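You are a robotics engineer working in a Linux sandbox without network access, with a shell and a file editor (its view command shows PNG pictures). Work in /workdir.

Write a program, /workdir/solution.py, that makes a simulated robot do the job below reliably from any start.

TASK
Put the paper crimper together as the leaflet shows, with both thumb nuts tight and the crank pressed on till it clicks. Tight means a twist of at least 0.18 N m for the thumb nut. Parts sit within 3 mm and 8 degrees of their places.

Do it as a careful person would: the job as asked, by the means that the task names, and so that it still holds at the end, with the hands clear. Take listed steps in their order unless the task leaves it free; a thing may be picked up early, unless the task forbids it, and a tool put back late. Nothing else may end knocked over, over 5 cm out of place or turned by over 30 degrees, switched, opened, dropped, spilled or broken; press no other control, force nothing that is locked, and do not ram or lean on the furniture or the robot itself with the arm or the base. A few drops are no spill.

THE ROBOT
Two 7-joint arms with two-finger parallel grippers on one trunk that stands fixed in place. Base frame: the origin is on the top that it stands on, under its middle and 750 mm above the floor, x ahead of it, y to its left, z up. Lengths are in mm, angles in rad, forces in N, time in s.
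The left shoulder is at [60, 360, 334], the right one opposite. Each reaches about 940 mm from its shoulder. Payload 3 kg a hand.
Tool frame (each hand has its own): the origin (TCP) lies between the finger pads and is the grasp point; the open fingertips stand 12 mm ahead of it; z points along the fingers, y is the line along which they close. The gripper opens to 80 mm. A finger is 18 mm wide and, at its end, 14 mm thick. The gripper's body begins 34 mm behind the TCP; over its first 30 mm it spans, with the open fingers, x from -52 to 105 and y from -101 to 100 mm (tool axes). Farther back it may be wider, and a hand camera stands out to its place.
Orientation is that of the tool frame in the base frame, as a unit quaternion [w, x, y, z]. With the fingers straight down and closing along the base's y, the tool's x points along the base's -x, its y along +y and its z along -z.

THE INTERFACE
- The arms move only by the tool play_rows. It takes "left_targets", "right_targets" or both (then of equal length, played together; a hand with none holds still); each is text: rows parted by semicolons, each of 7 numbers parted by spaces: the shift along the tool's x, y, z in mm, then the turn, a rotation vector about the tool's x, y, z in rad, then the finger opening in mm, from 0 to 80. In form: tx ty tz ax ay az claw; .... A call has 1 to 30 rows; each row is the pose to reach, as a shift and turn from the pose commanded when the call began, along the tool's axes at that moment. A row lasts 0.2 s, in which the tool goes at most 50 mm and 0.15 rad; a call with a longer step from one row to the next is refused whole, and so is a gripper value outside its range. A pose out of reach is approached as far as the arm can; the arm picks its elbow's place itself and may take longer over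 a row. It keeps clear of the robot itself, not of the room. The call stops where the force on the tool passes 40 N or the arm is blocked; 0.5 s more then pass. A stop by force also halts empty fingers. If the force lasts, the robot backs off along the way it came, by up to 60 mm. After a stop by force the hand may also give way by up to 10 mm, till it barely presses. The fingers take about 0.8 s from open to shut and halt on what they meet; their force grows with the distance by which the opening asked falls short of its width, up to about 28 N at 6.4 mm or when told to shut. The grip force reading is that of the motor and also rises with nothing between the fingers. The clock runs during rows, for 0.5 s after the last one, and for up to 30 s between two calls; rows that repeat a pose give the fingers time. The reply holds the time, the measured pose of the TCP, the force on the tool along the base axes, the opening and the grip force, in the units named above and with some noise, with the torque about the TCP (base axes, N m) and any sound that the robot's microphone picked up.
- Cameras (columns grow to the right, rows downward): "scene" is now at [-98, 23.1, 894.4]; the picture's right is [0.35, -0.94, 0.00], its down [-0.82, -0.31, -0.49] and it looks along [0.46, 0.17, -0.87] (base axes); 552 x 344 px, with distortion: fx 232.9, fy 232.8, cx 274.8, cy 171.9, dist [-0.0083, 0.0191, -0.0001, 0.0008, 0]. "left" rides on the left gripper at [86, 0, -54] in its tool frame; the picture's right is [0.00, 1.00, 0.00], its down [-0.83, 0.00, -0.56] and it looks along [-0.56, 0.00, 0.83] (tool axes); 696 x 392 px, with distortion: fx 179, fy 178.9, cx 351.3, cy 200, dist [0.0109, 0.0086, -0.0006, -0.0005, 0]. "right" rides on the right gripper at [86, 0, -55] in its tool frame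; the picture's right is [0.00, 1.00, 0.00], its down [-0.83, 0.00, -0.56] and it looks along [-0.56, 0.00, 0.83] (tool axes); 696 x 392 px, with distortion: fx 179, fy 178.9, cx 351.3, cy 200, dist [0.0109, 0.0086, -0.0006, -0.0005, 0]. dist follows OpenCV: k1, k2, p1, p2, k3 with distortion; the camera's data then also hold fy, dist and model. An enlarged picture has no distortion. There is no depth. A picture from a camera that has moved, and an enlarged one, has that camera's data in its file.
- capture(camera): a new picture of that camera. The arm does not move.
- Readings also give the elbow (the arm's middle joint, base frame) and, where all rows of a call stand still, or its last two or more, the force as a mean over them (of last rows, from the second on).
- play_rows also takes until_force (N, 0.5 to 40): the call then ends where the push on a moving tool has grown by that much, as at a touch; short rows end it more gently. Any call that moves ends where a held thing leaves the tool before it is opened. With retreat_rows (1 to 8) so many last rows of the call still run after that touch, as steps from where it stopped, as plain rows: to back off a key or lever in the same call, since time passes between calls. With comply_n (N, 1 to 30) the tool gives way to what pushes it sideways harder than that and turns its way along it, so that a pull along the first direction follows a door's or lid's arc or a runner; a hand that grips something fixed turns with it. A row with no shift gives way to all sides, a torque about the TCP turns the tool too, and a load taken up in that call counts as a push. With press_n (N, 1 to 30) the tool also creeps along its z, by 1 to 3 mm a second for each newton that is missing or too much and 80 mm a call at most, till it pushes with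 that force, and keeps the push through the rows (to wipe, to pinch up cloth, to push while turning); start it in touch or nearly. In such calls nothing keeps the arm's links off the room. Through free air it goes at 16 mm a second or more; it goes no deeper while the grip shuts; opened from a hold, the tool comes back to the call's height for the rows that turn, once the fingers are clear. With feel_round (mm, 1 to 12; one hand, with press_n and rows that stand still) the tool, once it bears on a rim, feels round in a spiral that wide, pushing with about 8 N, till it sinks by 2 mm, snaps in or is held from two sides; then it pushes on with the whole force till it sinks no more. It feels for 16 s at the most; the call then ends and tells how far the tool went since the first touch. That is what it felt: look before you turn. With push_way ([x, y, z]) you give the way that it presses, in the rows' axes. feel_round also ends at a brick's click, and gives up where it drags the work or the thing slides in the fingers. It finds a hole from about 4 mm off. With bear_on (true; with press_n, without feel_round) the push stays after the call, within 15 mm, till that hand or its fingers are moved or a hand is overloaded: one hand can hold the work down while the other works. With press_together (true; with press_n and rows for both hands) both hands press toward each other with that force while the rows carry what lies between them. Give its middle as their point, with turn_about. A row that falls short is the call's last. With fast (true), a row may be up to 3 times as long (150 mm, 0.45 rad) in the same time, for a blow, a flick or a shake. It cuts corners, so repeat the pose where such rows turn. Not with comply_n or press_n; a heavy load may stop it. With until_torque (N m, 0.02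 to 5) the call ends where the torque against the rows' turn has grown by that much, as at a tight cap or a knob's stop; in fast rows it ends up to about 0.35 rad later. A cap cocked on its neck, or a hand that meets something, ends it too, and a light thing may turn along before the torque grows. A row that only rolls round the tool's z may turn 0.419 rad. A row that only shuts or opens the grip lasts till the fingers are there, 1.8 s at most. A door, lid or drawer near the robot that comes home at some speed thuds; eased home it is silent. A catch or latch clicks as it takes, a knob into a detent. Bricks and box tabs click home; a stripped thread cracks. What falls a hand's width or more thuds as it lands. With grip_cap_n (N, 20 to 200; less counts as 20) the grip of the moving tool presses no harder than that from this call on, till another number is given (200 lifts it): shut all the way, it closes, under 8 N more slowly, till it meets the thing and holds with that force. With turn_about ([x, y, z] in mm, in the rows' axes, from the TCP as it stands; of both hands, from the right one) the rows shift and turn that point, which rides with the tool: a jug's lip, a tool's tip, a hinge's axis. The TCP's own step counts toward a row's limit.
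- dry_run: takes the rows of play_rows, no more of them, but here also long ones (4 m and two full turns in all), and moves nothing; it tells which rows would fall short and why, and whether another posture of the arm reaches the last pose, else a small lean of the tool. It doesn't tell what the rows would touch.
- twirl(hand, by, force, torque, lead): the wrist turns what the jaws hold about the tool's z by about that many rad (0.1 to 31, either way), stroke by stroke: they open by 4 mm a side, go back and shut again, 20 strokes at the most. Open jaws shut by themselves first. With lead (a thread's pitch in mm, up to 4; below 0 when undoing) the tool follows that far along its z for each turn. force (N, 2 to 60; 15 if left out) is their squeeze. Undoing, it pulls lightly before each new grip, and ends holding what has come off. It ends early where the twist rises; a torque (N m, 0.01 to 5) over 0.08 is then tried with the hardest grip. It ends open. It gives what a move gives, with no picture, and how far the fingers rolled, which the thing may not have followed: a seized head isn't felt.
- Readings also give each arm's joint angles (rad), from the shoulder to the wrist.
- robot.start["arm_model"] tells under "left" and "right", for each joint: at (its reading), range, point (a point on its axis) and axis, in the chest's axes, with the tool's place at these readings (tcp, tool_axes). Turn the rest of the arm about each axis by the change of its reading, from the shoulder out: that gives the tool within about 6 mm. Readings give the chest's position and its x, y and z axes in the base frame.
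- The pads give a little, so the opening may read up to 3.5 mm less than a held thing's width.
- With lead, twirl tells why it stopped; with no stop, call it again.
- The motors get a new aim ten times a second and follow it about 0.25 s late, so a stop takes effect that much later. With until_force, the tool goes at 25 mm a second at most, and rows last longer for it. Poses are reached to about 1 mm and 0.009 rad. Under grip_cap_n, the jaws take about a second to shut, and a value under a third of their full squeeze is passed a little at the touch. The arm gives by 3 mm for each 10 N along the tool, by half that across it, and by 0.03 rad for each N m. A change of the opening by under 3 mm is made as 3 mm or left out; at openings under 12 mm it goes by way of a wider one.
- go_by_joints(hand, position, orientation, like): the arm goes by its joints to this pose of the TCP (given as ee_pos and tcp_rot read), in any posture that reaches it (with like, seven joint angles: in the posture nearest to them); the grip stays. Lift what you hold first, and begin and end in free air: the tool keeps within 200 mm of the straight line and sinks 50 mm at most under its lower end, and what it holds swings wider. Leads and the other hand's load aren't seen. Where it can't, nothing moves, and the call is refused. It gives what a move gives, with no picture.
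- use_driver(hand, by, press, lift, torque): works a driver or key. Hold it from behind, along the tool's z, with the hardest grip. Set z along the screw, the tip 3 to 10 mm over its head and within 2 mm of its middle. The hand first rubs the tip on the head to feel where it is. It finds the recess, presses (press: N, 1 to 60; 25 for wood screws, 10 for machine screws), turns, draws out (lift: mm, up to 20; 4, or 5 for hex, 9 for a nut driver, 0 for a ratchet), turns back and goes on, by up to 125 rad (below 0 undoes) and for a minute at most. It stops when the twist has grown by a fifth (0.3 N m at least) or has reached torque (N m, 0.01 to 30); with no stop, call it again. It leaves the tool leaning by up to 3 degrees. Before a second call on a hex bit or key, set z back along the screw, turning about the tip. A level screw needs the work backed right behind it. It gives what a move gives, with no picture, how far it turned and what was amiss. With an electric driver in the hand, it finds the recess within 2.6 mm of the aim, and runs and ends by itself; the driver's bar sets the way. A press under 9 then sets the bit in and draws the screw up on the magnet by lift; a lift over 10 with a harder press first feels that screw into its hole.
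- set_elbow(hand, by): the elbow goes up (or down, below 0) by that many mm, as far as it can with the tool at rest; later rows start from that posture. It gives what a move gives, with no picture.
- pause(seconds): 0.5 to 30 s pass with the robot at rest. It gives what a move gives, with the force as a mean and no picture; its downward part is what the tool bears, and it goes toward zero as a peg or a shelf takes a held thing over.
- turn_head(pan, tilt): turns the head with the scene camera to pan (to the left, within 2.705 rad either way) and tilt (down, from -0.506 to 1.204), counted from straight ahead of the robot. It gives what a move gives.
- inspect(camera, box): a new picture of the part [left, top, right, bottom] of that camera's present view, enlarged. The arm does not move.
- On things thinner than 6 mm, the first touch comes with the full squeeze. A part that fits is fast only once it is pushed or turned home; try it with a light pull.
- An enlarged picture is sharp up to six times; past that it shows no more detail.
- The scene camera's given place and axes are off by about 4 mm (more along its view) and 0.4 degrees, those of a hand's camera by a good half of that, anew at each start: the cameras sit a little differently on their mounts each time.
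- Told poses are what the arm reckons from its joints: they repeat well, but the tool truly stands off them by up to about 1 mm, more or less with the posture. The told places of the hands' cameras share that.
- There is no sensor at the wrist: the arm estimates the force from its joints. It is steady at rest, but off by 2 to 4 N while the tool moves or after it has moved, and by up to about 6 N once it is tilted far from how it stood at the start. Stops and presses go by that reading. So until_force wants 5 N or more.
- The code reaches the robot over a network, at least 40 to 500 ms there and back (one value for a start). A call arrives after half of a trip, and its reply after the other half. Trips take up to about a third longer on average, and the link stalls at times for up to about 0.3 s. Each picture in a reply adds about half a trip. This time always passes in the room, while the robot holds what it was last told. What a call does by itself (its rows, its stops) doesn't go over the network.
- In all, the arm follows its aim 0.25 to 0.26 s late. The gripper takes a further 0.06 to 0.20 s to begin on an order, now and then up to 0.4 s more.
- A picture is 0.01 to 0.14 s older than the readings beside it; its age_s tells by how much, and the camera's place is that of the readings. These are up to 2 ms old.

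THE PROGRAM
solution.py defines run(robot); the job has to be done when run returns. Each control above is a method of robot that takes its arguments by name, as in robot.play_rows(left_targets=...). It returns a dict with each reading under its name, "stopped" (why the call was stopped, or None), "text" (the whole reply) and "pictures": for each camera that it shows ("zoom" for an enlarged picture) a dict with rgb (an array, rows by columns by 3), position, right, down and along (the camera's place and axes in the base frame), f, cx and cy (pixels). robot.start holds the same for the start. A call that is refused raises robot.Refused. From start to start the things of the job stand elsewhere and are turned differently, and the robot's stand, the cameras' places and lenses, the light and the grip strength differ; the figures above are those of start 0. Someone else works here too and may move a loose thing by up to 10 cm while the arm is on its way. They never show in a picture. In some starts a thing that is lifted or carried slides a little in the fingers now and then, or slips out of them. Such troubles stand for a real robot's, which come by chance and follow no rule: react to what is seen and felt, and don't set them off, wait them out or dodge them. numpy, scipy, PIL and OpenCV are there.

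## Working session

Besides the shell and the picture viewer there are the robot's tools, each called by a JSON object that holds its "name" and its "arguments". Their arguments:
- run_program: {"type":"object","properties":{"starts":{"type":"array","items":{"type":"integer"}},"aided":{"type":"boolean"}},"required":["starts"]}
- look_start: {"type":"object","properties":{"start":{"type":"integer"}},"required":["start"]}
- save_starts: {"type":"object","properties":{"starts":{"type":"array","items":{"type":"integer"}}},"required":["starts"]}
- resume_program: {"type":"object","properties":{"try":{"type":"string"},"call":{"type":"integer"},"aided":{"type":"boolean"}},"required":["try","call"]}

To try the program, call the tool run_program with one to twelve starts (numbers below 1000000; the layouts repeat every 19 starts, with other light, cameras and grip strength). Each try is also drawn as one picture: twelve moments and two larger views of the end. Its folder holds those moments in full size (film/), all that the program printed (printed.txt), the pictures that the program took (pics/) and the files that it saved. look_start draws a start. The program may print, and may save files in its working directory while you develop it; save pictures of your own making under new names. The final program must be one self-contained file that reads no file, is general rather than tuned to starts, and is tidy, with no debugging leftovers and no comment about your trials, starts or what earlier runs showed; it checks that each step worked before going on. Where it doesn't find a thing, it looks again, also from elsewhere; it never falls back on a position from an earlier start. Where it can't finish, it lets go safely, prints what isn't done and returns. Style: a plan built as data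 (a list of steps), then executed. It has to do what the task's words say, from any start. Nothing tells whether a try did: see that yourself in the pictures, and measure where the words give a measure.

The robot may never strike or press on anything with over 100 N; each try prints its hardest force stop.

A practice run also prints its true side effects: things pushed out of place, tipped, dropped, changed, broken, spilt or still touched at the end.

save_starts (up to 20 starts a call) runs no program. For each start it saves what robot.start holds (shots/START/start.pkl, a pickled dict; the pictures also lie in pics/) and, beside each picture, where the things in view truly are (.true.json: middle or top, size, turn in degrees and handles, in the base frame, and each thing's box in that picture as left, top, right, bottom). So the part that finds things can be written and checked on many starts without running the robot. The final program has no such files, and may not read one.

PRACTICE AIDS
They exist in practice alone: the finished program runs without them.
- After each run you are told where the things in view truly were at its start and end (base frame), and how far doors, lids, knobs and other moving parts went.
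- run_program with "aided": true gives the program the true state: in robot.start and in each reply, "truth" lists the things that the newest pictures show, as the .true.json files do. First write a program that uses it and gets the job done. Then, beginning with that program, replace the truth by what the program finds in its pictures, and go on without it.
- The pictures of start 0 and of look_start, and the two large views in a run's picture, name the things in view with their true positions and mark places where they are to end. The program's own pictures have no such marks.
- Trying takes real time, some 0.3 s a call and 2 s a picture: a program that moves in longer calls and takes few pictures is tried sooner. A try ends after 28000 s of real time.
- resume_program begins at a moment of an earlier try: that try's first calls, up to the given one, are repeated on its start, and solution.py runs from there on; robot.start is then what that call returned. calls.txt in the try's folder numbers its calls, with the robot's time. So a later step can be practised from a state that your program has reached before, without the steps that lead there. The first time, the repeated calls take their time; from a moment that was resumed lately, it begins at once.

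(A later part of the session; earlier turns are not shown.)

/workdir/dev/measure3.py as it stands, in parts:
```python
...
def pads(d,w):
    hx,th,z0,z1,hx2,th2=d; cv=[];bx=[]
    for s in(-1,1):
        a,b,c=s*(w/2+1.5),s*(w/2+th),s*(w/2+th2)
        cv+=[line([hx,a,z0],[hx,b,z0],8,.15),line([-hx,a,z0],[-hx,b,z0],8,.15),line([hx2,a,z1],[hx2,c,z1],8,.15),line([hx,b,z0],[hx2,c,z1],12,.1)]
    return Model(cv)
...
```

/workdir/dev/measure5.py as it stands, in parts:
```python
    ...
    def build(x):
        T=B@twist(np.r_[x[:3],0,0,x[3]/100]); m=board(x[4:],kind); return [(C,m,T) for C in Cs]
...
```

View /workdir/dev/m1.png

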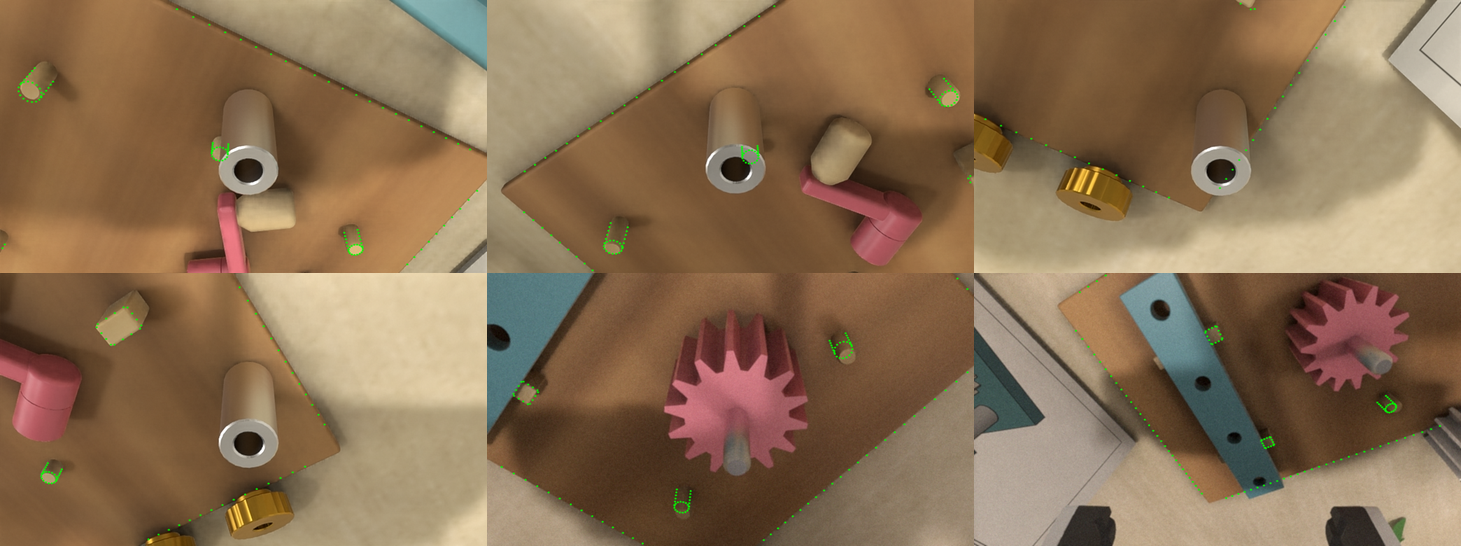

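```bash
cd /workdir; mkdir -p src
cat > src/10_geometry.py <<'EOF'
import cv2
import numpy as np
from numpy.linalg import inv, norm
from scipy.spatial.transform import Rotation

UP = np.array([0.0, 0.0, 1.0])


# ---------------------------------------------------------------- poses (4 x 4, mm)

def pose(position=(0, 0, 0), rotation=np.eye(3)):
    T = np.eye(4)
    T[:3, :3], T[:3, 3] = rotation, position
    return T


def shift(x=0.0, y=0.0, z=0.0):
    return pose((x, y, z))


def turn(axis, degrees):
    return pose(rotation=Rotation.from_euler(axis, degrees, degrees=True).as_matrix())


def twist(v):
    return pose(v[:3], Rotation.from_rotvec(v[3:]).as_matrix())


def untwist(T):
    return np.r_[T[:3, 3], Rotation.from_matrix(T[:3, :3]).as_rotvec()]


def carry(T, points):
    return np.asarray(points, float) @ T[:3, :3].T + T[:3, 3]


def heading(T):
    """Direction of the x axis seen from above, in degrees."""
    return np.degrees(np.arctan2(T[1, 0], T[0, 0]))


def lean(T):
    """Angle of the z axis from the vertical, in degrees."""
    return np.degrees(np.arccos(np.clip(T[2, 2], -1, 1)))


def wrap(angle, period=360.0):
    return (angle + period / 2) % period - period / 2


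def downward(position, yaw, pitch=0.0):
    """Tool pose with the fingers down; a positive pitch raises the hand's camera."""
    return pose(position) @ turn('z', yaw) @ turn('y', 180 + pitch)

EOF
cat > src/20_shapes.py <<'EOF'

# ---------------------------------------------------------------- shapes of the things

def ring(x, y, z, radius, count=32):
    """Outline samples: rows of a point and the tangent there."""
    a = np.arange(count) * 2 * np.pi / count
    c, s, o = np.cos(a), np.sin(a), np.zeros(count)
    return np.c_[x + radius * c, y + radius * s, z + o, -s, c, o]


def line(a, b, count, spare=0.08):
    a, b = np.array(a, float), np.array(b, float)
    along = np.linspace(spare, 1 - spare, count)[:, None]
    return np.c_[a + along * (b - a), np.tile((b - a) / norm(b - a), (count, 1))]


def polygon(corners, z, count, spare=0.08):
    return np.vstack([line([*a, z], [*b, z], count, spare)
                      for a, b in zip(corners, np.roll(corners, -1, 0))])


def rectangle(x0, x1, y0, y1, z, count):
    return polygon(np.array([[x0, y0], [x1, y0], [x1, y1], [x0, y1]]), z, count)


def span(a, b, pitch):
    return np.linspace(a, b, int(np.ceil(abs(b - a) / pitch)) + 1)


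class Shape:
    """A rigid thing: its visible edges, and its bulk as upright rods and boxes.

    A rod is (x, y, radius, foot, top), a box (x0, x1, y0, y1, z0, z1).
    The sides of the rods in `smooth` show as straight edges.
    """

    def __init__(self, edges, rods=(), boxes=(), smooth=()):
        self.edges = np.vstack(edges)
        self.rods, self.boxes, self.smooth = list(rods), list(boxes), list(smooth)
        skin = [self.edges[:, :3]]
        for x, y, radius, foot, top in self.rods:
            skin += [ring(x, y, z, radius, int(radius * 1.5) + 4)[:, :3] for z in span(foot, top, 7)]
        for x0, x1, y0, y1, z0, z1 in self.boxes:
            count = int(max(x1 - x0, y1 - y0) / 6) + 2
            skin += [rectangle(x0, x1, y0, y1, z, count)[:, :3] for z in (z0, z1)]
            skin.append([(x, y, z1) for x in span(x0, x1, 13) for y in span(y0, y1, 13)])
        self.skin = np.vstack(skin)
        self.middle = (self.skin.min(0) + self.skin.max(0)) / 2

    def outline(self, eye):
        rows = [self.edges]
        for x, y, radius, foot, top in self.smooth:
            bearing = np.arctan2(eye[1] - y, eye[0] - x)
            half = np.arccos(min(radius / np.hypot(eye[0] - x, eye[1] - y), 1))
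            for a in (bearing - half, bearing + half):
                at = x + radius * np.cos(a), y + radius * np.sin(a)
                rows.append(line([*at, foot], [*at, top], min(int((top - foot) / 2) + 2, 14)))
        return np.vstack(rows)

    def hides(self, eye, points, grow):
        """Which points lie behind the bulk, grown by so many mm, seen from the eye."""
        ray = points - eye
        ray[np.abs(ray) < 1e-9] = 1e-9
        hidden = np.zeros(len(points), bool)
        for x, y, radius, foot, top in self.rods:
            off = eye[:2] - (x, y)
            a, b = (ray[:, :2] ** 2).sum(1), ray[:, :2] @ off
            root = np.sqrt(np.maximum(b * b - a * (off @ off - (radius + grow) ** 2), 0))
            ends = (np.array([[foot - grow], [top + grow]]) - eye[2]) / ray[:, 2]
            enter = np.maximum((-b - root) / a, ends.min(0))
            leave = np.minimum((-b + root) / a, ends.max(0))
            hidden |= (enter < leave) & (enter < 1) & (leave > 0)
        for box in self.boxes:
            low = (np.array(box[0::2]) - grow - eye) / ray
            high = (np.array(box[1::2]) + grow - eye) / ray
            enter, leave = np.minimum(low, high).max(1), np.maximum(low, high).min(1)
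            hidden |= (enter < leave) & (enter < 1) & (leave > 0)
        return hidden


TEETH = 14
TOOTH = 360 / TEETH
PLATE_TOP, PIN_TOP, POST_TOP = 15.5, 35.0, 75.0
PIN_X, POST_X = 21.3, 65.0


def base_shape():
    """The x axis points from the white pin to the pink one."""
    edges = [rectangle(-82.1, 82.1, -42.2, 42.2, PLATE_TOP - 0.1, 16),
             rectangle(-82.4, 82.4, -42.4, 42.4, 0.6, 16)]
    rods = []
    for side in (-1, 1):
        edges += [ring(side * PIN_X, 0, PLATE_TOP + 0.05, 16.75, 48),
                  ring(side * PIN_X, 0, PLATE_TOP + 0.6, 8, 20),
                  ring(side * PIN_X, 0, PIN_TOP, 3, 16), ring(side * POST_X, 0, POST_TOP, 3, 20)]
        rods += [(side * PIN_X, 0, 4, PLATE_TOP + 1, PIN_TOP - 1),
                 (side * POST_X, 0, 4, PLATE_TOP + 1, POST_TOP - 1)]
    return Shape(edges, rods, [(-82.1, 82.1, -42.2, 42.2, 0.6, PLATE_TOP - 0.1)], rods)


def roller_shape(height):
    """A tooth points along x."""
    corners = np.array([(r * np.cos(a + w / r), r * np.sin(a + w / r))
                        for a in np.radians(TOOTH * np.arange(TEETH))
                        for r, w in ((17.4, -2.7), (24, -1.05), (24, 1.05), (17.4, 2.7))])
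    shaft = (0, 0, 4, 37, height - 1)
    edges = [polygon(corners, 36, 2, 0.3), polygon(corners, 0, 2, 0.3), ring(0, 0, height, 2.8, 16)]
    return Shape(edges, [(0, 0, 22.5, 0.5, 35), (0, 0, 17.4, 0, 36), shaft], smooth=[shaft])


def sleeve_shape():
    body = (0, 0, 9, 0.8, 38.2)
    edges = [ring(0, 0, 0.8, 9), ring(0, 0, 38.2, 9), ring(0, 0, 0.6, 4.45, 20),
             ring(0, 0, 38.4, 4.45, 20)]
    return Shape(edges, [body], smooth=[body])


def bridge_shape():
    edges = [rectangle(-77.8, 77.8, -13.9, 13.9, z, 14) for z in (0.1, 7.9)]
    edges += [ring(x, 0, z, 4.7, 20) for x in (-POST_X, -PIN_X, PIN_X, POST_X) for z in (0.1, 7.9)]
    return Shape(edges, boxes=[(-77.8, 77.8, -13.9, 13.9, 0.1, 7.9)])


def nut_shape():
    wheel, boss = (0, 0, 13.9, 5.3, 13.8), (0, 0, 8, 0.2, 5.3)
    edges = [ring(0, 0, 13.8, 13.9, 48), ring(0, 0, 5.3, 13.9, 48), ring(0, 0, 0.2, 8, 24),
             ring(0, 0, 13.8, 4.3, 20), ring(0, 0, 0.2, 4.3, 20)]
    return Shape(edges, [wheel, boss], smooth=[wheel])


def crank_shape():
    """The hub stands on the origin, the arm runs along x to the knob."""
    hub, knob = (0, 0, 9, 0.5, 25.3), (35.2, 0, 8, 32, 46)
    edges = [ring(0, 0, 0.3, 8.8), ring(0, 0, 14, 9), ring(0, 0, 25.7, 8.6),
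             ring(35.2, 0, 47.6, 7.1)]
    for z in (18.7, 25.2):
        edges += [line([10, y, z], [41.5, y, z], 10) for y in (-5.3, 5.3)]
        edges.append(line([41.9, -5, z], [41.9, 5, z], 3))
    return Shape(edges, [hub, knob, (35.2, 0, 5, 25.5, 32), (35.2, 0, 7.1, 46, 47.6)],
                 [(0, 41.9, -5.3, 5.3, 18.7, 25.2)], [hub, knob])


def board_shape(pegs, blocks):
    edges = [rectangle(-90, 90, -100, 100, 5.8, 24)]
    edges += [ring(x, y, top, radius, 12) for x, y, radius, _, top in pegs]
    edges += [rectangle(*block[:4], block[5], 2) for block in blocks]
    return Shape(edges, pegs, [(-90, 90, -100, 100, 0, 5.8)] + blocks, pegs)


def finger_shape(opening):
    """The fingers and the gripper's body in the tool frame; the edges are those of the pads."""
    edges, boxes = [], [(-22, 22, -101, 101, -100, -34)]
    for side in (-1, 1):
        inner, outer = side * (opening / 2 + 1.5), side * (opening / 2 + 9.75)
        edges += [line([x, inner, z], [x, outer, z], 8, 0.15)
                  for x, z in ((8.85, PAD_BACK), (-8.85, PAD_BACK), (8.7, PAD_BACK + 15.5))]
        edges.append(line([8.85, outer, PAD_BACK], [8.7, outer, PAD_BACK + 15.5], 12))
        for near, far, z0, z1 in ((0, 14, PAD_BACK, 12), (8, 21, -16, PAD_BACK), (14, 28, -34, -14)):
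            ys = sorted(side * (opening / 2 + y) for y in (near, far))
            boxes.append((-8.7, 8.7, *ys, z0, z1))
    return Shape(edges, boxes=boxes)


PAD_BACK = -5.0
SHAPES = {
    'base': base_shape(),
    'idler roller': roller_shape(48.2),
    'drive roller': roller_shape(63.2),
    'sleeve': sleeve_shape(),
    'bridge': bridge_shape(),
    'thumb nut': nut_shape(),
    'crank': crank_shape(),
    'roller board': board_shape(
        [(x, -50.5, 3.4, 6, 21) for x in (-48, 48)],
        [(x - 4, x + 4, y, y + 7, 6, 22) for x in (-40, 40) for y in (23, 60)]),
    'fittings board': board_shape(
        [(-50, -70, 3.2, 6, 22), (35, -70, 3.2, 6, 22), (-50, -3, 2.9, 6, 15),
         (35, -3, 2.9, 6, 15), (-35, 65, 3, 6, 18)], [(-5, 3, 59, 71, 6, 24)]),
}

EOF
cat > src/30_vision.py <<'EOF'

# ---------------------------------------------------------------- fitting shapes to pictures

class View:
    """An undistorted picture and the pose of its camera (x right, y down, z along)."""

    def __init__(self, picture, mount_error):
        axes = np.c_[picture['right'], picture['down'], picture['along']]
        self.told = pose(picture['position'], Rotation.from_matrix(axes).as_matrix())
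        self.pose = self.told @ mount_error
        self.f, self.centre = picture['f'], np.array([picture['cx'], picture['cy']])
        self.rgb = picture['rgb']
        self.size = np.array(self.rgb.shape[1::-1])
        lab = cv2.cvtColor(self.rgb.astype(np.float32) / 255, cv2.COLOR_RGB2Lab)
        self.lab = cv2.GaussianBlur(lab, (0, 0), 0.9) * np.float32([1, 1.3, 1.3])
        self.screens = []

    def project(self, points):
        d = (points - self.pose[:3, 3]) @ self.pose[:3, :3]
        return self.f * d[..., :2] / np.maximum(d[..., 2:], 1) + self.centre

    def holds(self, pixels):
        return ((pixels > 3) & (pixels < self.size - 4)).all(-1)

    def seen(self, shape, T, around=()):
        """The outline points of a shape that show in the picture, their pixels and normals."""
        eye = self.pose[:3, 3]
        own = carry(inv(T), eye)
        rows = shape.outline(own)
        rows = rows[~shape.hides(own, rows[:, :3], -0.15)]
        points = carry(T, rows[:, :3])
        pixels = self.project(points)
        shown = self.holds(pixels)
        for other, place in [*around, *self.screens]:
            if other.edges is not shape.edges or not np.allclose(place, T):
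                back = inv(place)
                shown &= ~other.hides(carry(back, eye), carry(back, points), 0.6)
        along = self.project(points + 0.05 * rows[:, 3:] @ T[:3, :3].T) - pixels
        normals = along[:, ::-1] * [-1, 1] / np.maximum(norm(along, axis=1), 1e-9)[:, None]
        return points[shown], pixels[shown], normals[shown]

    def nearest_edges(self, pixels, normals, reach):
        """Signed distance in pixels along each normal to the likeliest edge, and its contrast."""
        steps = np.arange(-np.ceil(reach) - 2, np.ceil(reach) + 3)
        rungs = pixels[:, None] + steps[:, None] * normals[:, None]
        aside = normals[:, None, ::-1] * [1, -1]
        profile = sum(sample(self.lab, rungs + k * aside) for k in (-1.2, 0, 1.2)) / 3
        slope = norm(profile[:, 2:] - profile[:, :-2], axis=2) / 2
        before, at, after = slope[:, :-2], slope[:, 1:-1], slope[:, 2:]
        merit = (at >= before) * (at >= after) * np.sqrt(at) * np.exp(-(steps[2:-2] / reach) ** 2)
        best = np.arange(len(pixels)), merit.argmax(1)
        a, b, c = before[best], at[best], after[best]
        found = merit[best] > 0
        fine = found * 0.5 * (a - c) / np.minimum(a - 2 * b + c, -1e-6)
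        return steps[2:-2][best[1]] + fine, b * found

    def misfit(self, shape, T, around, reach):
        """For each outline point: its place, its pull in mm, the pull's direction and weight."""
        points, pixels, normals = self.seen(shape, T, around)
        if not len(points):
            return points, np.zeros(0), points, np.zeros(0)
        scale = self.f / ((points - self.pose[:3, 3]) @ self.pose[:3, 2])
        reach = max(reach, 1.5 / scale.mean())
        off, contrast = self.nearest_edges(pixels, normals, min(reach * scale.mean(), 60))
        ways = np.c_[normals, -(normals * (pixels - self.centre)).sum(1) / self.f]
        pull = off / scale
        weight = np.clip((contrast - 0.6) / 1.6, 0, 1) / (1 + (2.5 * pull / reach) ** 2)
        return points, pull, ways @ self.pose[:3, :3].T, weight


def sample(image, pixels):
    pixels = pixels.astype(np.float32)
    return cv2.remap(image, pixels[..., 0], pixels[..., 1], cv2.INTER_LINEAR,
                     borderMode=cv2.BORDER_REPLICATE)


def lever(points, ways, frame):
    """How far each point moves along its way for a small twist of the frame."""
    R = frame[:3, :3]
    return np.c_[ways @ R, np.cross(points - frame[:3, 3], ways) @ R]


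def fit(views, shape, T, slack, around=(), reach=3.0, axes=np.eye(3)):
    """Pulls the shape's outline onto the edges in the views.

    `slack` tells how far T may be off: along the axes in mm, then about them in degrees.
    """
    stiffness = (0.6 / (np.array(slack) * [1, 1, 1, *np.radians([1, 1, 1])])) ** 2
    frame = pose(carry(T, shape.middle), axes)
    start, moved = inv(frame) @ T, np.zeros(6)
    for reach in np.geomspace(reach, 0.5, 8):
        A, b = np.diag(stiffness), -stiffness * moved
        for view in views:
            points, pull, ways, weight = view.misfit(shape, T, around, reach)
            J = lever(points, ways, frame @ pose(moved[:3]))
            A, b = A + J.T @ (J * weight[:, None]), b + J.T @ (weight * pull)
        step = np.linalg.solve(A, b)
        moved = untwist(pose(moved[:3] + step[:3], (twist(step) @ twist(moved))[:3, :3]))
        T = frame @ twist(moved) @ start
    return T


def support(views, shape, T, around=()):
    """The share of the shape's outline that lies on edges in the views."""
    weights = [view.misfit(shape, T, around, 0.9)[3] for view in views]
    return sum(w.sum() for w in weights) / max(sum(len(w) for w in weights), 25)


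def fit_mount(base_views, base, around, finger_views):
    """How a hand's camera truly sits, from views of the base and of the hand's own pads."""
    error = np.eye(4)
    stiffness = np.r_[1e-3, 1e-3, 0.3, 2e3, 2e3, 1e-3, [0.1] * 3, [2e4] * 3]
    for reach in np.geomspace(4, 0.5, 12):
        A, b = np.diag(stiffness), np.zeros(12)
        b[6:] = -stiffness[6:] * untwist(error)
        subjects = [(view, SHAPES['base'], base, around, 1) for view in base_views]
        subjects += [(view, *view.screens[0], (), 0) for view in finger_views]
        for view, shape, T, others, loose in subjects:
            view.pose = view.told @ error
            points, pull, ways, weight = view.misfit(shape, T, others, reach)
            J = np.c_[loose * lever(points, ways, base), -lever(points, ways, view.pose)]
            A, b = A + J.T @ (J * weight[:, None]), b + J.T @ (weight * pull)
        step = np.linalg.solve(A, b)
        base, error = base @ twist(step[:6]), error @ twist(step[6:])
    for view in [*base_views, *finger_views]:
        view.pose = view.told @ error
    return error, base

EOF
cat > src/50_arm.py <<'EOF'

# ---------------------------------------------------------------- the arms

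class Chain:
    """Kinematics of one arm, for many postures at once."""

    def __init__(self, start, side):
        model = start['arm_model'][side]
        chest = pose(start['chest position'], np.array(start['chest axes']).T)
        self.at = np.array(model['at'])
        self.low, self.high = np.array(model['range']).T
        self.points = carry(chest, model['point'])
        axes = np.array(model['axis']) @ chest[:3, :3].T
        self.axes = axes / norm(axes, axis=1)[:, None]
        self.skews = np.array([np.cross(np.eye(3), axis) for axis in self.axes])
        tool = Rotation.from_matrix(np.array(model['tool_axes']).T).as_matrix()
        self.tool = chest @ pose(model['tcp'], tool)

    def forward(self, q):
        """Tool poses, and a point on each joint's axis and that axis."""
        T = np.tile(np.eye(4), (len(q), 1, 1))
        points, axes = np.empty((2, len(q), 7, 3))
        for i, skew in enumerate(self.skews):
            R = T[:, :3, :3]
            points[:, i], axes[:, i] = R @ self.points[i] + T[:, :3, 3], R @ self.axes[i]
            angle = (q[:, i] - self.at[i])[:, None, None]
            R = R @ (np.eye(3) + np.sin(angle) * skew + (1 - np.cos(angle)) * (skew @ skew))
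            T[:, :3, :3], T[:, :3, 3] = R, points[:, i] - R @ self.points[i]
        return T @ self.tool, points, axes

    def solve(self, goals, q, rounds=45):
        """Postures near q that reach the goals, and their room to the joints' ends (or -1)."""
        middle, half = (self.low + self.high) / 2, (self.high - self.low) / 2
        for left in range(rounds, 0, -1):
            T, points, axes = self.forward(q)
            turns = Rotation.from_matrix(goals[:, :3, :3] @ T[:, :3, :3].transpose(0, 2, 1))
            error = np.c_[(goals - T)[:, :3, 3] / 300, turns.as_rotvec()]
            Jt = np.concatenate([np.cross(axes, T[:, None, :3, 3] - points) / 300, axes], 2)
            J = Jt.transpose(0, 2, 1)
            u = (q - middle) / half
            ease = -0.25 * (left > 6) * (u ** 5 + u * [0, 0, 0.5, 0, 0, 0, 0])
            rest = error[..., None] - J @ ease[..., None]
            step = ease + (Jt @ np.linalg.solve(J @ Jt + 1e-3 * np.eye(6), rest))[..., 0]
            step *= 0.4 / np.maximum(np.abs(step).max(1, keepdims=True), 0.4)
            q = np.clip(q + step, self.low, self.high)
        room = np.minimum(q - self.low, self.high - q).min(1)
        return q, np.where(np.abs(error).max(1) < 0.004, room, -1.0)

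EOF
cat > dev/exp_lib.py <<'EOF'

import pickle, time
np.set_printoptions(precision=2,suppress=True,linewidth=220)
CAMERA = pose([86,0,-54.5],Rotation.from_matrix(np.c_[[0,1,0],[-.8267,0,-.5626],[-.5626,0,.8267]]).as_matrix())
class World:
    def __init__(s,robot):
        s.r=robot; s.last=robot.start; s.truth=[]; s.log=[]; s.take(robot.start)
    def take(s,rep):
        if 'left_ee_pos' in rep: s.last=rep
        if rep.get('truth'): s.truth=rep['truth']
        return rep
    def true(s,name,k=0): return [t for t in s.truth if t['name']==name][k]
    def tell(s,*names):
        print('   TRUE',[(t['name'],t['centre'],t.get('yaw'),t.get('tilt'),t.get('now')) for t in s.truth if any(n in t['name'] for n in names)])
class Arm:
    def __init__(s,W,side):
        s.W=W;s.r=W.r;s.side=side;s.w=80;s.chain=Chain(W.r.start,side);s.eye=np.eye(4); s.verbose=False
        s.lens=W.r.start['pictures'][side]
    def rd(s,k): return s.W.last[s.side+'_'+k]
    @property
    def T(s):
        q=s.rd('tcp_rot'); return pose(s.rd('ee_pos'),Rotation.from_quat([*q[1:],q[0]]).as_matrix())
    def rep(s,what,G=None,force=False):
        l=s.W.last
        notes=[x for x in l['text'].split('\n') if not x.startswith(('left_','right_','chest','clock','head','left joints','right joints'))]
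        if s.verbose or force or notes or l['stopped']:
            e='' if G is None else 'err %s %s'%(s.T[:3,3]-G[:3,3],np.degrees(untwist(s.T@inv(G))[3:]))
            print(s.side[0],what,s.T[:3,3],e,'F',s.rd('ft_force'),'T',s.rd('torque'),'w',s.rd('width'),s.rd('gripper_force'),'t',l['clock'],l['stopped'] or '',notes or '')
    def rows(s,rows,**kw):
        return s.W.take(s.r.play_rows(**{s.side+'_targets':';'.join(' '.join('%.4f'%v for v in r) for r in rows)},**kw))
    def move(s,G=None,w=None,step=45,hold=0,say=False,**kw):
        G=s.T if G is None else G
        s.w=s.w if w is None else w
        while True:
            v=untwist(inv(s.T)@G)
            n=max(1,int(np.ceil(max(norm(v[:3])/step,norm(v[3:])/0.14)))); m=min(n,30-hold)
            rows=[np.r_[v*k/n,s.w] for k in range(1,m+1)]; rows+=[rows[-1]]*hold
            l=s.rows(rows,**kw); s.rep('move',G,say)
            if l['stopped'] or m==n or 'out of reach' in l['text']: return l
    def grip(s,w,**kw):
        s.w=w; s.rows([np.r_[np.zeros(6),w]]*2,**kw); s.rep('grip',None,True)
    def ik(s,G):
        sg=-1 if s.side=='left' else 1
        az=np.arctan2(G[1,3]+sg*360,G[0,3]-60)*sg
        seeds=np.array([[az,0,0,2.2,a,1,b] for a in (0,-1.5,1.5) for b in(-2.6,-.8,1)])
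        q,m=s.chain.solve(np.tile(G,(9,1,1)),seeds)
        b=(np.minimum(m,.5)-.05*np.abs(q[:,2])-.03*np.abs(q[:,4])).argmax()
        return q[b],m[b]
    def go(s,G=None,q=None):
        if q is None: q,m=s.ik(G)
        if G is None: G=s.chain.forward(np.array([q],float))[0][0]
        x=Rotation.from_matrix(G[:3,:3]).as_quat()
        s.W.take(s.r.go_by_joints(hand=s.side,position=G[:3,3].tolist(),orientation=[float(v) for v in (x[3],*x[:3])],like=[float(v) for v in q]))
        s.rep('go',G)
    def look(s,X,margin=6,tag=''):
        d=carry(inv(s.T@CAMERA),X); uv=s.lens['f']*d[:,:2]/np.maximum(d[:,2:],10)+[s.lens['cx'],s.lens['cy']]
        m=margin*s.lens['f']/d[:,2].mean(); lo,hi=uv.min(0)-m,uv.max(0)+m
        size=np.array([696,392]); h=size/2*np.clip(((hi-lo)/size).max(),1/6,1); c=np.clip((lo+hi)/2,h,size-h)
        r=s.W.take(s.r.inspect(camera=s.side,box=[int(round(v)) for v in (*(c-h),*(c+h))]))
        z=r['pictures']['zoom']; v=View(z,s.eye); v.screens=[(finger_shape(s.rd('width')),s.T)]
        s.W.log.append(dict(z,tag=tag,side=s.side,tool=s.T,width=s.rd('width'),eye=s.eye,truth=r.get('truth')))
        return v
def show(T): return '%s lean %.2f yaw %.2f'%(T[:3,3],lean(T),heading(T))
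def draw(view,items,around=()):
    img=view.rgb.copy()
    for (shape,T),col in zip(items,[(0,255,0),(0,255,255),(255,0,255),(255,255,0)]*9):
        for u in view.seen(shape,T,around)[1]: cv2.circle(img,tuple(int(round(v*16)) for v in u),12,col,-1,cv2.LINE_AA,4)
    return img
_n=[0]
def save(name,view,items,around=()):
    _n[0]+=1; cv2.imwrite('o%03d_%s.png'%(_n[0],name.replace(' ','_')),draw(view,items,around)[:,:,::-1])
def truepose(t,shape):
    return pose(t['centre'])@turn('z',t['yaw'])@pose(-shape.middle*[0,0,1])
def calibrate(a,B,around=(),extra=False):
    y0=heading(B)%180-(180 if a.side=='left' else 0); sg=1 if a.side=='right' else -1
    vs=[]
    for dy,pitch in ((0,0),(-90*sg,0),(-150*sg,0))+(((-90*sg,35),(-90*sg,-15)) if extra else ()):
        G=downward(B[:3,3]+[0,0,25],y0+dy,pitch)@shift(z=-100)
        a.move(G,w=70); vs.append(a.look(carry(B,SHAPES['base'].skin),4,'base'))
    fv=[a.look(carry(a.T,finger_shape(70).edges[:,:3]),6,'pads')]
    a.eye,B=fit_mount(vs[:3],B,around,fv)
    print('eye',a.side,untwist(a.eye)*[1,1,1,100,100,100],'base',show(B),'support',[round(support([v],SHAPES['base'],B),2) for v in vs[:3]],support(fv,*fv[0].screens[0]))
    for v in vs:
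        v.pose=v.told@a.eye; print('   single',show(fit([v],SHAPES['base'],B,[3,3,3,2,2,2])))
    save('pads',fv[0],[fv[0].screens[0]])
    return B
EOF
cat > dev/exp1.py <<'EOF'
def run(robot):
    try: main(robot)
    finally: pickle.dump(WW[0].log,open('log.pkl','wb'))
WW=[]
def main(robot):
    W=World(robot); WW.append(W); L=Arm(W,'left');R=Arm(W,'right')
    for a in (L,R): a.move(pose([*a.T[:2,3],345],a.T[:3,:3]))
    L.go(q=[-1.2,-.6,0,2.42,0,1.32,0]); R.go(q=[-.3,-.6,0,2.42,0,1.32,0])
    W.take(robot.capture(camera='scene')); TR=W.truth
    def tr(n,k=0): return [t for t in TR if t['name']==n][k]
    B=truepose(tr('crimper base'),SHAPES['base']); B[2,3]=0
    R.go(downward(B[:3,3]+[0,0,250],heading(B)%180))
    B=calibrate(R,B,extra=True)
    yb=heading(B)%180
    # touch the table
    R.move(downward([230,60,60],yb),w=30); R.move(downward([230,60,18],yb),say=True)
    R.move(downward([230,60,8],yb),step=.5,until_force=5,say=True); R.move(shift(z=.01)@R.T,hold=3,say=True)
    for k in range(3): R.move(shift(z=1)@R.T,hold=2,say=True)
    R.move(downward([230,60,120],yb))
    placed=[]
    for name,px,yaw in(('idler roller',-PIN_X,70),('drive roller',PIN_X,70)):
        S=SHAPES[name]; P=truepose(tr(name),S)
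        R.move(downward(P[:3,3]+[0,0,115],yaw+50),w=64); v1=R.look(carry(P,S.skin),10,name)
        R.move(downward(P[:3,3]+[0,0,115],yaw)); v2=R.look(carry(P,S.skin),10,name)
        P=fit([v1,v2],S,P,[5,5,5,10,10,10]); print(name,show(P),support([v1,v2],S,P))
        yaw=heading(P)+90+TOOTH/2; yaw=70+wrap(yaw-70,TOOTH)
        R.move(downward(P[:3,3]+[0,0,50],yaw)); G=downward(P[:3,3]+[0,0,34],yaw); R.move(G,say=True); R.move(G,say=True)
        R.grip(0); H=inv(R.T)@P
        R.move(shift(z=100)@G,say=True)
        seat=B@shift(px,0,PLATE_TOP+.6)
        R.move(downward(seat[:3,3]+[0,0,110],yb),say=True)
        v=R.look(carry(R.T@H,S.skin),6,'held'); P2=fit([v],S,R.T@H,[3,3,3,5,5,5]); H2=inv(R.T)@P2
        print('held',untwist(inv(H)@H2)*[1,1,1,57,57,57],'in tool',H[:3,3],H2[:3,3],support([v],S,P2)); save('held',v,[(S,P2)])
        vb=R.look(carry(B,SHAPES['base'].skin),4,'base'); B=fit([vb],SHAPES['base'],B,[3,3,1,.5,.5,2],placed+[(S,P2)]); print('base',show(B))
        save('base',vb,[(SHAPES['base'],B)],placed+[(S,P2)])
        seat=B@shift(px,0,PLATE_TOP+.6)
        yawp=heading(downward([0,0,0],yb)@H2)
        if placed:
            ph=heading(placed[0][1])-heading(B); want=heading(B)+TOOTH/2-ph
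            yawp+=wrap(want-yawp,TOOTH)
        def tool(h,dx=0): return pose(seat[:3,3]+[dx,0,h])@turn('z',yawp)@inv(H2)
        if not placed:
            for dx in (2.0,1.4,0.8):
                R.move(tool(22,dx)); R.move(tool(22,dx),say=True); print('dx',dx)
                R.move(tool(12,dx),step=1,until_force=6,say=True)
                R.move(shift(z=8)@R.T)
                vb=R.look(carry(B,SHAPES['base'].skin),4,'base'); B=fit([vb],SHAPES['base'],B,[3,3,1,.5,.5,2],placed+[(S,R.T@H2)]); print('base',show(B))
                seat=B@shift(px,0,PLATE_TOP+.6)
        else:
            R.move(tool(39)); R.move(tool(39),say=True); R.move(tool(30),step=1.5,until_force=6,say=True)
        R.move(tool(22)); R.move(tool(22),say=True)
        R.move(tool(12),step=1.5,until_force=6,say=True)
        R.move(tool(-2),step=1.5,until_force=6,say=True)
        print('   at height',(R.T@H2)[2,3]-seat[2,3]); P=R.T@H2
        R.grip(60); R.move(shift(z=70)@R.T)
        v=R.look(carry(P,S.skin),10,name); P=fit([v],S,P,[2,2,2,3,3,10]); print('placed',show(inv(B)@P),support([v],S,P)); W.tell('base','roller')
        placed.append((S,P))
    # push the base sideways
    G=downward(carry(B,[0,-62,17]),yb); R.move(shift(z=100)@G,w=0); R.move(G,hold=3,say=True)
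    for k in range(5): R.move(pose(B[:3,1]*2.5)@R.T,hold=3,step=1,say=True)
    R.move(shift(z=100)@G); R.look(carry(B,SHAPES['base'].skin),4,'base'); W.tell('base')
EOF
cat src/10_geometry.py src/20_shapes.py src/30_vision.py src/50_arm.py dev/exp_lib.py dev/exp1.py > solution.py; python3 -c "import solution"
```

```text
(no output)
```

{"name": "run_program", "arguments": {"starts": [7], "aided": true}}

```text
start 7: the program ran to its end; ended at 124 s after 90 calls; force stops 0; side effects: none; picture: runs/008_start7/film.png
truly, at the start (base frame, mm): crimper base middle [304.0, 35.0, 38.0], turned -91.0 degrees; idler roller middle [241.0, 324.0, 30.0], turned -54.0 degrees; drive roller middle [300.0, 205.0, 38.0], turned -18.0 degrees; spacer sleeve middle [230.0, -248.0, 26.0], turned 65.0 degrees; spacer sleeve middle [239.0, -187.0, 26.0], turned 26.0 degrees; bridge plate middle [360.0, 245.0, 22.0], turned -90.0 degrees; thumb nut middle [385.0, -124.0, 13.0], turned 171.0 degrees; thumb nut middle [277.0, -131.0, 13.0], turned 4.0 degrees; crank middle [383.0, -235.0, 14.0], turned -46.0 degrees; glue nozzle middle [530.0, -395.0, 169.0], turned to 120.0 degrees (shut 0.0, open 120.0); glue bottle collar middle [530.0, -395.0, 150.0], turned -128.0 degrees; glue bottle middle [530.0, -395.0, 78.0], turned -128.0 degrees; crimper leaflet middle [542.0, 88.0, 133.0], turned -94.0 degrees; narrow three-petal cone middle [650.0, -360.0, 27.0], its own corners [[624.0, -332.0, 2.0], [638.0, -398.0, 2.0], [675.0, -388.0, 2.0], [680.0, -333.0, 1.0]], 67% lying open; wide three-petal cone middle [650.0, -460.0, 18.0], its own corners [[614.0, -426.0, 16.0], [622.0, -500.0, 9.0], [641.0, -500.0, 30.0], [675.0, -454.0, 3.0]], 52% lying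 open; orange middle [696.0, -576.0, 106.0], turned -41.0 degrees
truly, at the end (base frame, mm): crimper base middle [307.0, 34.0, 38.0], turned -90.0 degrees; idler roller middle [241.0, 324.0, 30.0], turned -54.0 degrees; drive roller middle [307.0, 14.0, 49.0], turned 10.0 degrees; spacer sleeve middle [230.0, -248.0, 26.0], turned 65.0 degrees; spacer sleeve middle [239.0, -187.0, 26.0], turned 26.0 degrees; bridge plate middle [360.0, 245.0, 22.0], turned -90.0 degrees; fittings board middle [301.0, -171.0, 12.0], turned -84.0 degrees; roller board middle [315.0, 245.0, 11.0], turned -90.0 degrees; crimper leaflet middle [542.0, 88.0, 133.0], turned -94.0 degrees; blue t-shirt middle [71.0, 743.0, 32.0], its own corners (two of the hem, then the upper outer ends) [[75.0, 664.0, 1.0], [67.0, 736.0, 1.0], [169.0, 792.0, 1.0], [-6.0, 688.0, 1.0]], the middle of its top edge [93.0, 827.0, 5.0], 21% lying open; paper calyx middle [289.0, 451.0, 17.0], its own corners [[267.0, 472.0, 0.0], [262.0, 437.0, 0.0], [294.0, 422.0, 0.0], [302.0, 478.0, 0.0]], 100% lying open; medium paper leaf middle [255.0, 550.0, 2.0], its own corners [[247.0, 587.0, 1.0], [235.0, 541.0, 8.0], [268.0, 522.0, 3.0], [276.0, 557.0, 8.0]], 100% lying open
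truly, parts that move: glue nozzle turns from 0 (shut) to 120 (open) degrees: 120 at the start, 120 to 120 on the way, 120 at the end
.8, 0.4, 0.9] T [-0.01, 0.01, -0.03] w 45.8 37.3 t 93.8  
held [-0.4  -1.18  1.26  0.07  0.03 -0.21] in tool [-0.58 -0.2  34.33] [ 0.67 -0.08 33.08] 0.8565922791851844
base [304.18  34.79   0.29] lean 0.16 yaw -90.70
r move [303.6  14.4  89.1] err [-0.17 -0.09  0.61] [-0.12  0.33  0.04] F [-0.3, -0.4, 0.4] T [0.05, -0.13, 0.1] w 45.8 37.4 t 96.5  
r move [304.   14.8  79.3] err [ 0.23  0.31 -0.19] [-0.03 -0.24  0.04] F [-0.2, -0.9, 0.5] T [0.12, -0.05, 0.01] w 45.8 36.4 t 98.7  
r move [304.2  14.   71.5] err [ 0.43 -0.49  0.01] [0.04 0.33 0.04] F [-0.7, -0.6, 0.6] T [0.23, -0.13, -0.05] w 45.8 37.3 t 100.6  
r move [303.4  14.8  61.8] err [-0.37  0.31  0.31] [-0.03 -0.24  0.04] F [0.0, -0.6, 0.2] T [0.1, 0.0, -0.04] w 45.8 37.1 t 102.8  
r move [303.4  14.9  50.5] err [-0.37  0.41  3.01] [-0.03 -0.24  0.04] F [-1.7, -0.3, 1.9] T [0.05, -0.26, 0.11] w 45.8 36.8 t 105.5 stopped in row 10 (right hand): the force on the tool changed by as much as was asked; the commanded pose now lies on the row's line, as far along as the tool got ["stopped in row 10 (right hand): the force on the tool changed by as much as was asked; the commanded pose now lies on the row's line, as far along as the tool got"]
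   at height 1.0094242364955335
r grip [303.4  14.9  50.5]  F [-1.6, -0.3, 1.6] T [0.04, -0.28, 0.1] w 59.8 0.0 t 106.9  
placed [20.61  0.34 16.22] lean 0.29 yaw 105.98 0.9185520660231606
   TRUE [('crimper base', [304.0, 35.0, 38.0], -91.0, 0, None), ('idler roller', [241.0, 324.0, 30.0], -54.0, 0, None), ('drive roller', [304.0, 15.0, 49.0], 15.0, 0, None), ('roller board', [315.0, 245.0, 11.0], -90.0, 0, None)]
r move [242.   36.9  19.7] err [-0.15  1.33  2.55] [-0.16 -0.49  0.62] F [0.0, 2.0, 5.6] T [-0.13, -0.37, 0.29] w 0.0 19.9 t 111.6  
r move [243.5  37.   19.4] err [-1.    0.13 -0.31] [-0.08  0.08  0.16] F [-1.9, 3.1, 5.5] T [-0.09, -0.25, 0.26] w 0.0 19.8 t 113.6  
r move [245.6  37.   19.7] err [-0.4   0.03  0.29] [ 0.   -0.16  0.  ] F [-3.9, 2.9, 6.0] T [-0.11, -0.4, 0.22] w 0.0 20.1 t 115.5  
r move [247.1  36.7  20.1] err [-1.   -0.27  0.39] [-0.08  0.08 -0.  ] F [-5.8, 3.7, 6.6] T [-0.08, -0.35, 0.21] w 0.0 19.6 t 117.5  
r move [247.2  36.8  20.1] err [-2.4   0.13 -0.01] [-0.08  0.08 -0.08] F [-11.9, 1.7, 8.0] T [-0.12, -0.33, 0.13] w 0.0 20.2 t 119.5  
r move [249.7  36.1  20. ] err [ 0.   -0.67 -0.11] [-0.    0.16 -0.08] F [-14.3, 0.9, 11.4] T [-0.04, -0.21, 0.09] w 0.0 19.9 t 121.4  
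   TRUE [('crimper base', [307.0, 34.0, 38.0], -90.0, 0, None)]
```

```bash
cd /workdir; d=$(ls -d runs/* | tail -1); echo $d; head -c 9000 $d/printed.txt
```

```text
runs/008_start7
eye right [ 2.28 -0.85  1.04 -0.55  0.1  -0.09] base [304.17  35.35  -0.4 ] lean 0.20 yaw -90.62 support [np.float64(0.73), np.float64(0.74), np.float64(0.73)] 0.6398538648961983
   single [304.23  34.4    0.68] lean 0.25 yaw -90.70
   single [304.31  35.5   -0.44] lean 0.16 yaw -90.62
   single [303.81  35.72   0.28] lean 0.50 yaw -90.41
   single [303.81  35.33  -0.01] lean 0.68 yaw -90.83
   single [304.28  35.39  -0.47] lean 0.38 yaw -90.58
r move [230.6  60.9  18.4] err [0.6 0.9 0.4] [-0.57 -0.4  -0.36] F [-0.3, -0.2, 0.4] T [0.11, -0.03, 0.05] w 30.1 0.1 t 28.7  
r move [230.2  60.2  13.5] err [0.2 0.2 5.5] [ 0.08 -0.24  0.13] F [-0.5, 0.1, 1.0] T [0.13, 0.03, 0.11] w 30.1 0.6 t 32.2 stopped in row 14 (right hand): the force on the tool changed by as much as was asked; the commanded pose now lies on the row's line, as far along as the tool got ["stopped in row 14 (right hand): the force on the tool changed by as much as was asked; the commanded pose now lies on the row's line, as far along as the tool got"]
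r move [230.3  60.2  13.5] err [ 0.1   0.   -0.01] [-0.  0.  0.] F [-0.4, 0.1, 0.8] T [0.13, 0.01, 0.11] w 30.1 0.2 t 33.8  
r move [230.4  60.1  14.4] err [ 0.1 -0.1 -0.1] [-0.   -0.16 -0.  ] F [-0.2, 0.4, 0.4] T [0.07, 0.01, 0.09] w 30.1 0.1 t 35.1  
r move [230.4  59.9  15.4] err [ 0.  -0.2  0. ] [-0. -0. -0.] F [0.2, 0.0, 0.0] T [0.13, 0.05, 0.1] w 30.1 0.2 t 36.5  
r move [230.2  60.1  16.4] err [-0.2  0.2  0. ] [-0. -0. -0.] F [0.2, -0.1, -0.2] T [0.14, 0.03, 0.06] w 30.1 0.1 t 37.9  
r move [237.9 276.6 120.9] err [ -3.1 -47.4   0. ] [-0.18  0.37 -5.41] F [-0.5, 0.5, 0.0] T [0.04, -0.15, -0.12] w 64.0 0.0 t 41.0  ['right hand out of reach, approached as far as the arm can: row 5 (row 5: the arm would meet the other arm; short by 4.0 mm and 0.0 rad)']
r move [238.4 276.4 121.1] err [ -2.6 -47.6   0.2] [ 0.13  0.23 44.5 ] F [-0.4, -0.3, -0.1] T [0.08, -0.13, -0.08] w 64.0 0.1 t 42.4  ['right hand out of reach, approached as far as the arm can: row 1 (row 1: the arm would meet the other arm; short by 8.0 mm and 0.122 rad)']
idler roller [241.56 324.52   6.69] lean 0.36 yaw -53.37 0.8924705695406582
r move [238.4 276.4 121. ] err [ -3.16 -48.12  64.31] [ 0.11  0.24 39.29] F [-0.4, -0.3, -0.2] T [0.07, -0.12, -0.07] w 64.0 0.2 t 43.8  ['right hand out of reach, approached as far as the arm can: row 1 (row 1: the arm would meet the other arm; short by 16.0 mm and 0.14 rad)']
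r move [238.4 276.4 121. ] err [ -3.16 -48.12  80.31] [ 0.11  0.24 39.29] F [-0.4, -0.3, -0.1] T [0.07, -0.12, -0.08] w 64.0 0.2 t 44.8  ['right hand out of reach, approached as far as the arm can: row 1 (row 1: the arm would meet the other arm; short by 19.0 mm and 0.14 rad)']
r move [238.4 276.4 121. ] err [ -3.16 -48.12  80.31] [ 0.11  0.24 39.29] F [-0.4, -0.3, -0.1] T [0.07, -0.12, -0.07] w 64.0 0.1 t 45.8  ['right hand out of reach, approached as far as the arm can: row 1 (row 1: the arm would meet the other arm; short by 19.0 mm and 0.14 rad)']
r grip [238.4 276.4 121. ]  F [-0.4, -0.3, -0.1] T [0.08, -0.13, -0.08] w 0.0 26.0 t 47.5  
r move [238.4 276.4 121. ] err [ -3.16 -48.12 -19.69] [ 0.11  0.24 39.29] F [-0.5, -0.3, -0.1] T [0.07, -0.12, -0.08] w 0.0 26.0 t 48.5  ['right hand out of reach, approached as far as the arm can: row 1 (row 1: the arm would meet the other arm; short by 10.0 mm and 0.14 rad)']
r move [304.5  56.1 126. ] err [ 0.12 -0.49  0.23] [ 0.24 -0.08 -0.19] F [-0.2, 0.2, 1.0] T [0.09, -0.03, 0.08] w 0.0 26.0 t 50.4  
held [-1.35 -2.07 -0.43 -3.05  3.21 -0.41] in tool [-42.21 -23.27 114.32] [-43.1  -20.97 114.76] 0.10896725151996511
base [304.2   35.03  -0.57] lean 0.30 yaw -90.70
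r move [277.9  19.  152.8] err [-0.29 -0.02 -0.08] [-0.31  0.12 -0.21] F [0.4, 0.0, 0.0] T [0.0, 0.0, 0.09] w 0.0 26.2 t 53.4  
dx 2.0
r move [277.6  19.5 143.6] err [-0.59  0.48  0.72] [-0.14  0.12 -0.2 ] F [0.5, -0.2, 0.5] T [0.11, 0.11, 0.13] w 0.0 25.8 t 56.2  
base [304.26  34.9    0.37] lean 0.15 yaw -90.81
r move [278.2  19.4 153.7] err [0.47 0.41 0.03] [-0.31  0.12 -0.21] F [-0.1, -0.9, 1.5] T [0.16, -0.06, 0.06] w 0.0 26.0 t 59.7  
dx 1.4
r move [277.7  19.1 144.1] err [-0.03  0.11  0.43] [ 0.26  0.2  -0.19] F [-0.1, -0.2, 0.8] T [0.14, 0.0, 0.07] w 0.0 26.5 t 62.6  
base [304.38  34.5    0.41] lean 0.18 yaw -90.81
r move [277.6  18.1 153.5] err [ 0.35 -0.51 -0.2 ] [-0.22  0.2  -0.21] F [0.5, 0.3, 0.4] T [-0.08, 0.06, 0.09] w 0.0 25.8 t 65.9  
dx 0.8
r move [277.   18.7 144.7] err [-0.25  0.09  1.  ] [0.01 0.13 0.13] F [0.3, -0.1, 1.1] T [0.1, 0.0, 0.05] w 0.0 26.4 t 68.7  
base [304.21  34.72   0.52] lean 0.19 yaw -90.77
r move [275.9  18.9 154. ] err [-0.36  0.07  0.19] [ 0.02 -0.2  -0.19] F [-0.1, -0.1, 0.0] T [0.09, -0.11, -0.03] w 0.0 26.3 t 72.0  
r move [276.8  18.6 143.5] err [ 0.54 -0.23 -0.31] [ 0.02 -0.2  -0.19] F [-0.4, -0.5, 1.6] T [0.03, -0.09, 0.08] w 0.0 26.2 t 74.2  
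r move [276.5  18.8 129.6] err [ 0.24 -0.03 -0.21] [0.09 0.38 0.29] F [-0.1, 0.0, -0.1] T [0.12, -0.14, 0.04] w 0.0 25.2 t 77.0  
   at height -2.332654444837228
r grip [276.4  18.8 129.5]  F [-0.2, 0.0, -0.2] T [0.12, -0.14, 0.06] w 59.5 0.0 t 78.8  
placed [-19.54   0.2   13.15] lean 1.75 yaw 9.90 0.05522452717923741
   TRUE [('crimper base', [304.0, 35.0, 38.0], -91.0, 0, None), ('idler roller', [241.0, 324.0, 30.0], -54.0, 0, None), ('drive roller', [300.0, 205.0, 38.0], -18.0, 0, None), ('roller board', [315.0, 245.0, 11.0], -90.0, 0, None)]
drive roller [300.59 205.2    5.37] lean 0.22 yaw -17.80 0.8279361208065911
r move [301.5 205.8  39.5] err [0.91 0.6  0.13] [-0.14 -0.21  0.4 ] F [-1.4, -0.3, 1.4] T [0.02, -0.12, -0.02] w 63.3 0.0 t 87.3  
r move [300.1 204.8  39.6] err [-0.49 -0.4   0.23] [-0.17  0.3  -0.17] F [-0.6, -0.4, 1.3] T [0.04, -0.04, 0.07] w 63.3 0.0 t 88.3  
r grip [300.3 204.9  39.7]  F [-0.7, -0.3, 1.5] T [0.04, -0.04, 0.06] w 45.8 36.5 t 90.5  
r move [300.7 204.4 139.4] err [ 0.11 -0.8   0.03] [ 0.1   0.06 -0.01] F [-1.2, -0.2, -0.8] T [0.02, 0.03, -0.08] w 45.8 36.5 t 91.9  
r move [304.1  13.5 126.6] err [ 0.19  0.02 -0.09] [ 0.24 -0.24 -0.03] F [-0.8, 0.4, 0.9] T [-0.01, 0.01, -0.03] w 45.8 37.3 t 93.8  
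held [-0.4  -1.18  1.26  0.07  0.03 -0.21] in tool [-0.58 -0.2  34.33] [ 0.67 -0.08 33.08] 0.8565922791851844
base [304.18  34.79   0.29] lean 0.16 yaw -90.70
r move [303.6  14.4  89.1] err [-0.17 -0.09  0.61] [-0.12  0.33  0.04] F [-0.3, -0.4, 0.4] T [0.05, -0.13, 0.1] w 45.8 37.4 t 96.5  
r move [304.   14.8  79.3] err [ 0.23  0.31 -0.19] [-0.03 -0.24  0.04] F [-0.2, -0.9, 0.5] T [0.12, -0.05, 0.01] w 45.8 36.4 t 98.7  
r move [304.2  14.   71.5] err [ 0.43 -0.49  0.01] [0.04 0.33 0.04] F [-0.7, -0.6, 0.6] T [0.23, -0.13, -0.05] w 45.8 37.3 t 100.6  
r move [303.4  14.8  61.8] err [-0.37  0.31  0.31] [-0.03 -0.24  0.04] F [0.0, -0.6, 0.2] T [0.1, 0.0, -0.04] w 45.8 37.1 t 102.8  
r move [303.4  14.9  50.5] err [-0.37  0.41  3.01] [-0.03 -0.24  0.04] F [-1.7, -0.3, 1.9] T [0.05, -0.26, 0.11] w 45.8 36.8 t 105.5 stopped in row 10 (right hand): the force on the tool changed by as much as was asked; the commanded pose now lies on the row's line, as far along as the tool got ["stopped in row 10 (right hand): the force on the tool changed by as much as was asked; the commanded pose now lies on the row's line, as far along as the tool got"]
   at height 1.0094242364955335
r grip [303.4  14.9  50.5]  F [-1.6, -0.3, 1.6] T [0.04, -0.28, 0.1] w 59.8 0.0 t 106.9  
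placed [20.61  0.34 16.22] lean 0.29 yaw 105.98 0.9185520660231606
   TRUE [('crimper base', [304.0, 35.0, 38.0], -91.0, 0, None), ('idler roller', [241.0, 324.0, 30.0], -54.0, 0, None), ('drive roller', [304.0, 15.0, 49.0], 15.0, 0, None), ('roller board', [315.0, 245.0, 11.0], -90.0, 0, None)]
r move [242.   36.9  19.7] err [-0.15  1.33  2.55] [-0.16 -0.49  0.62] F [0.0, 2.0, 5.6] T [-0.13, -0.37, 0.29] w 0.0 19.9 t 111.6  
r move [243.5  37.   19.4] err [-1.    0.13 -0.31] [-0.08  0.08  0.16] F [-1.9, 3.1, 5.5] T [-0.09, -0.25, 0.26] w 0.0 19.8 t 113.6  
r move [245.6  37.   19.7] err [-0.4   0.03  0.29] [ 0.   -0.16  0.  ] F [-3.9, 2.9, 6.0] T [-0.11, -0.4, 0.22] w 0.0 20.1 t 115.5  
r move [247.1  36.7  20.1] err [-1.   -0.27  0.39] [-0.08  0.08 -0.  ] F [-5.8, 3.7, 6.6] T [-0.08, -0.35, 0.21] w 0.0 19.6 t 117.5  
r move [247.2  36.8  20.1] err [-2.4   0.13 -0.01] [-0.08  0.08 -0.08] F [-11.9, 1.7, 8.0] T [-0.12, -0.33, 0.13] w 0.0 20.2 t 119.5  
r move [249.7  36.1  20. ] err [ 0.   -0.67 -0.11] [-0.    0.16 -0.08] F [-14.3, 0.9, 11.4] T [-0.04, -0.21, 0.09] w 0.0 19.9 t 121.4  
   TRUE [('crimper base', [307.0, 34.0, 38.0], -90.0, 0, None)]
```

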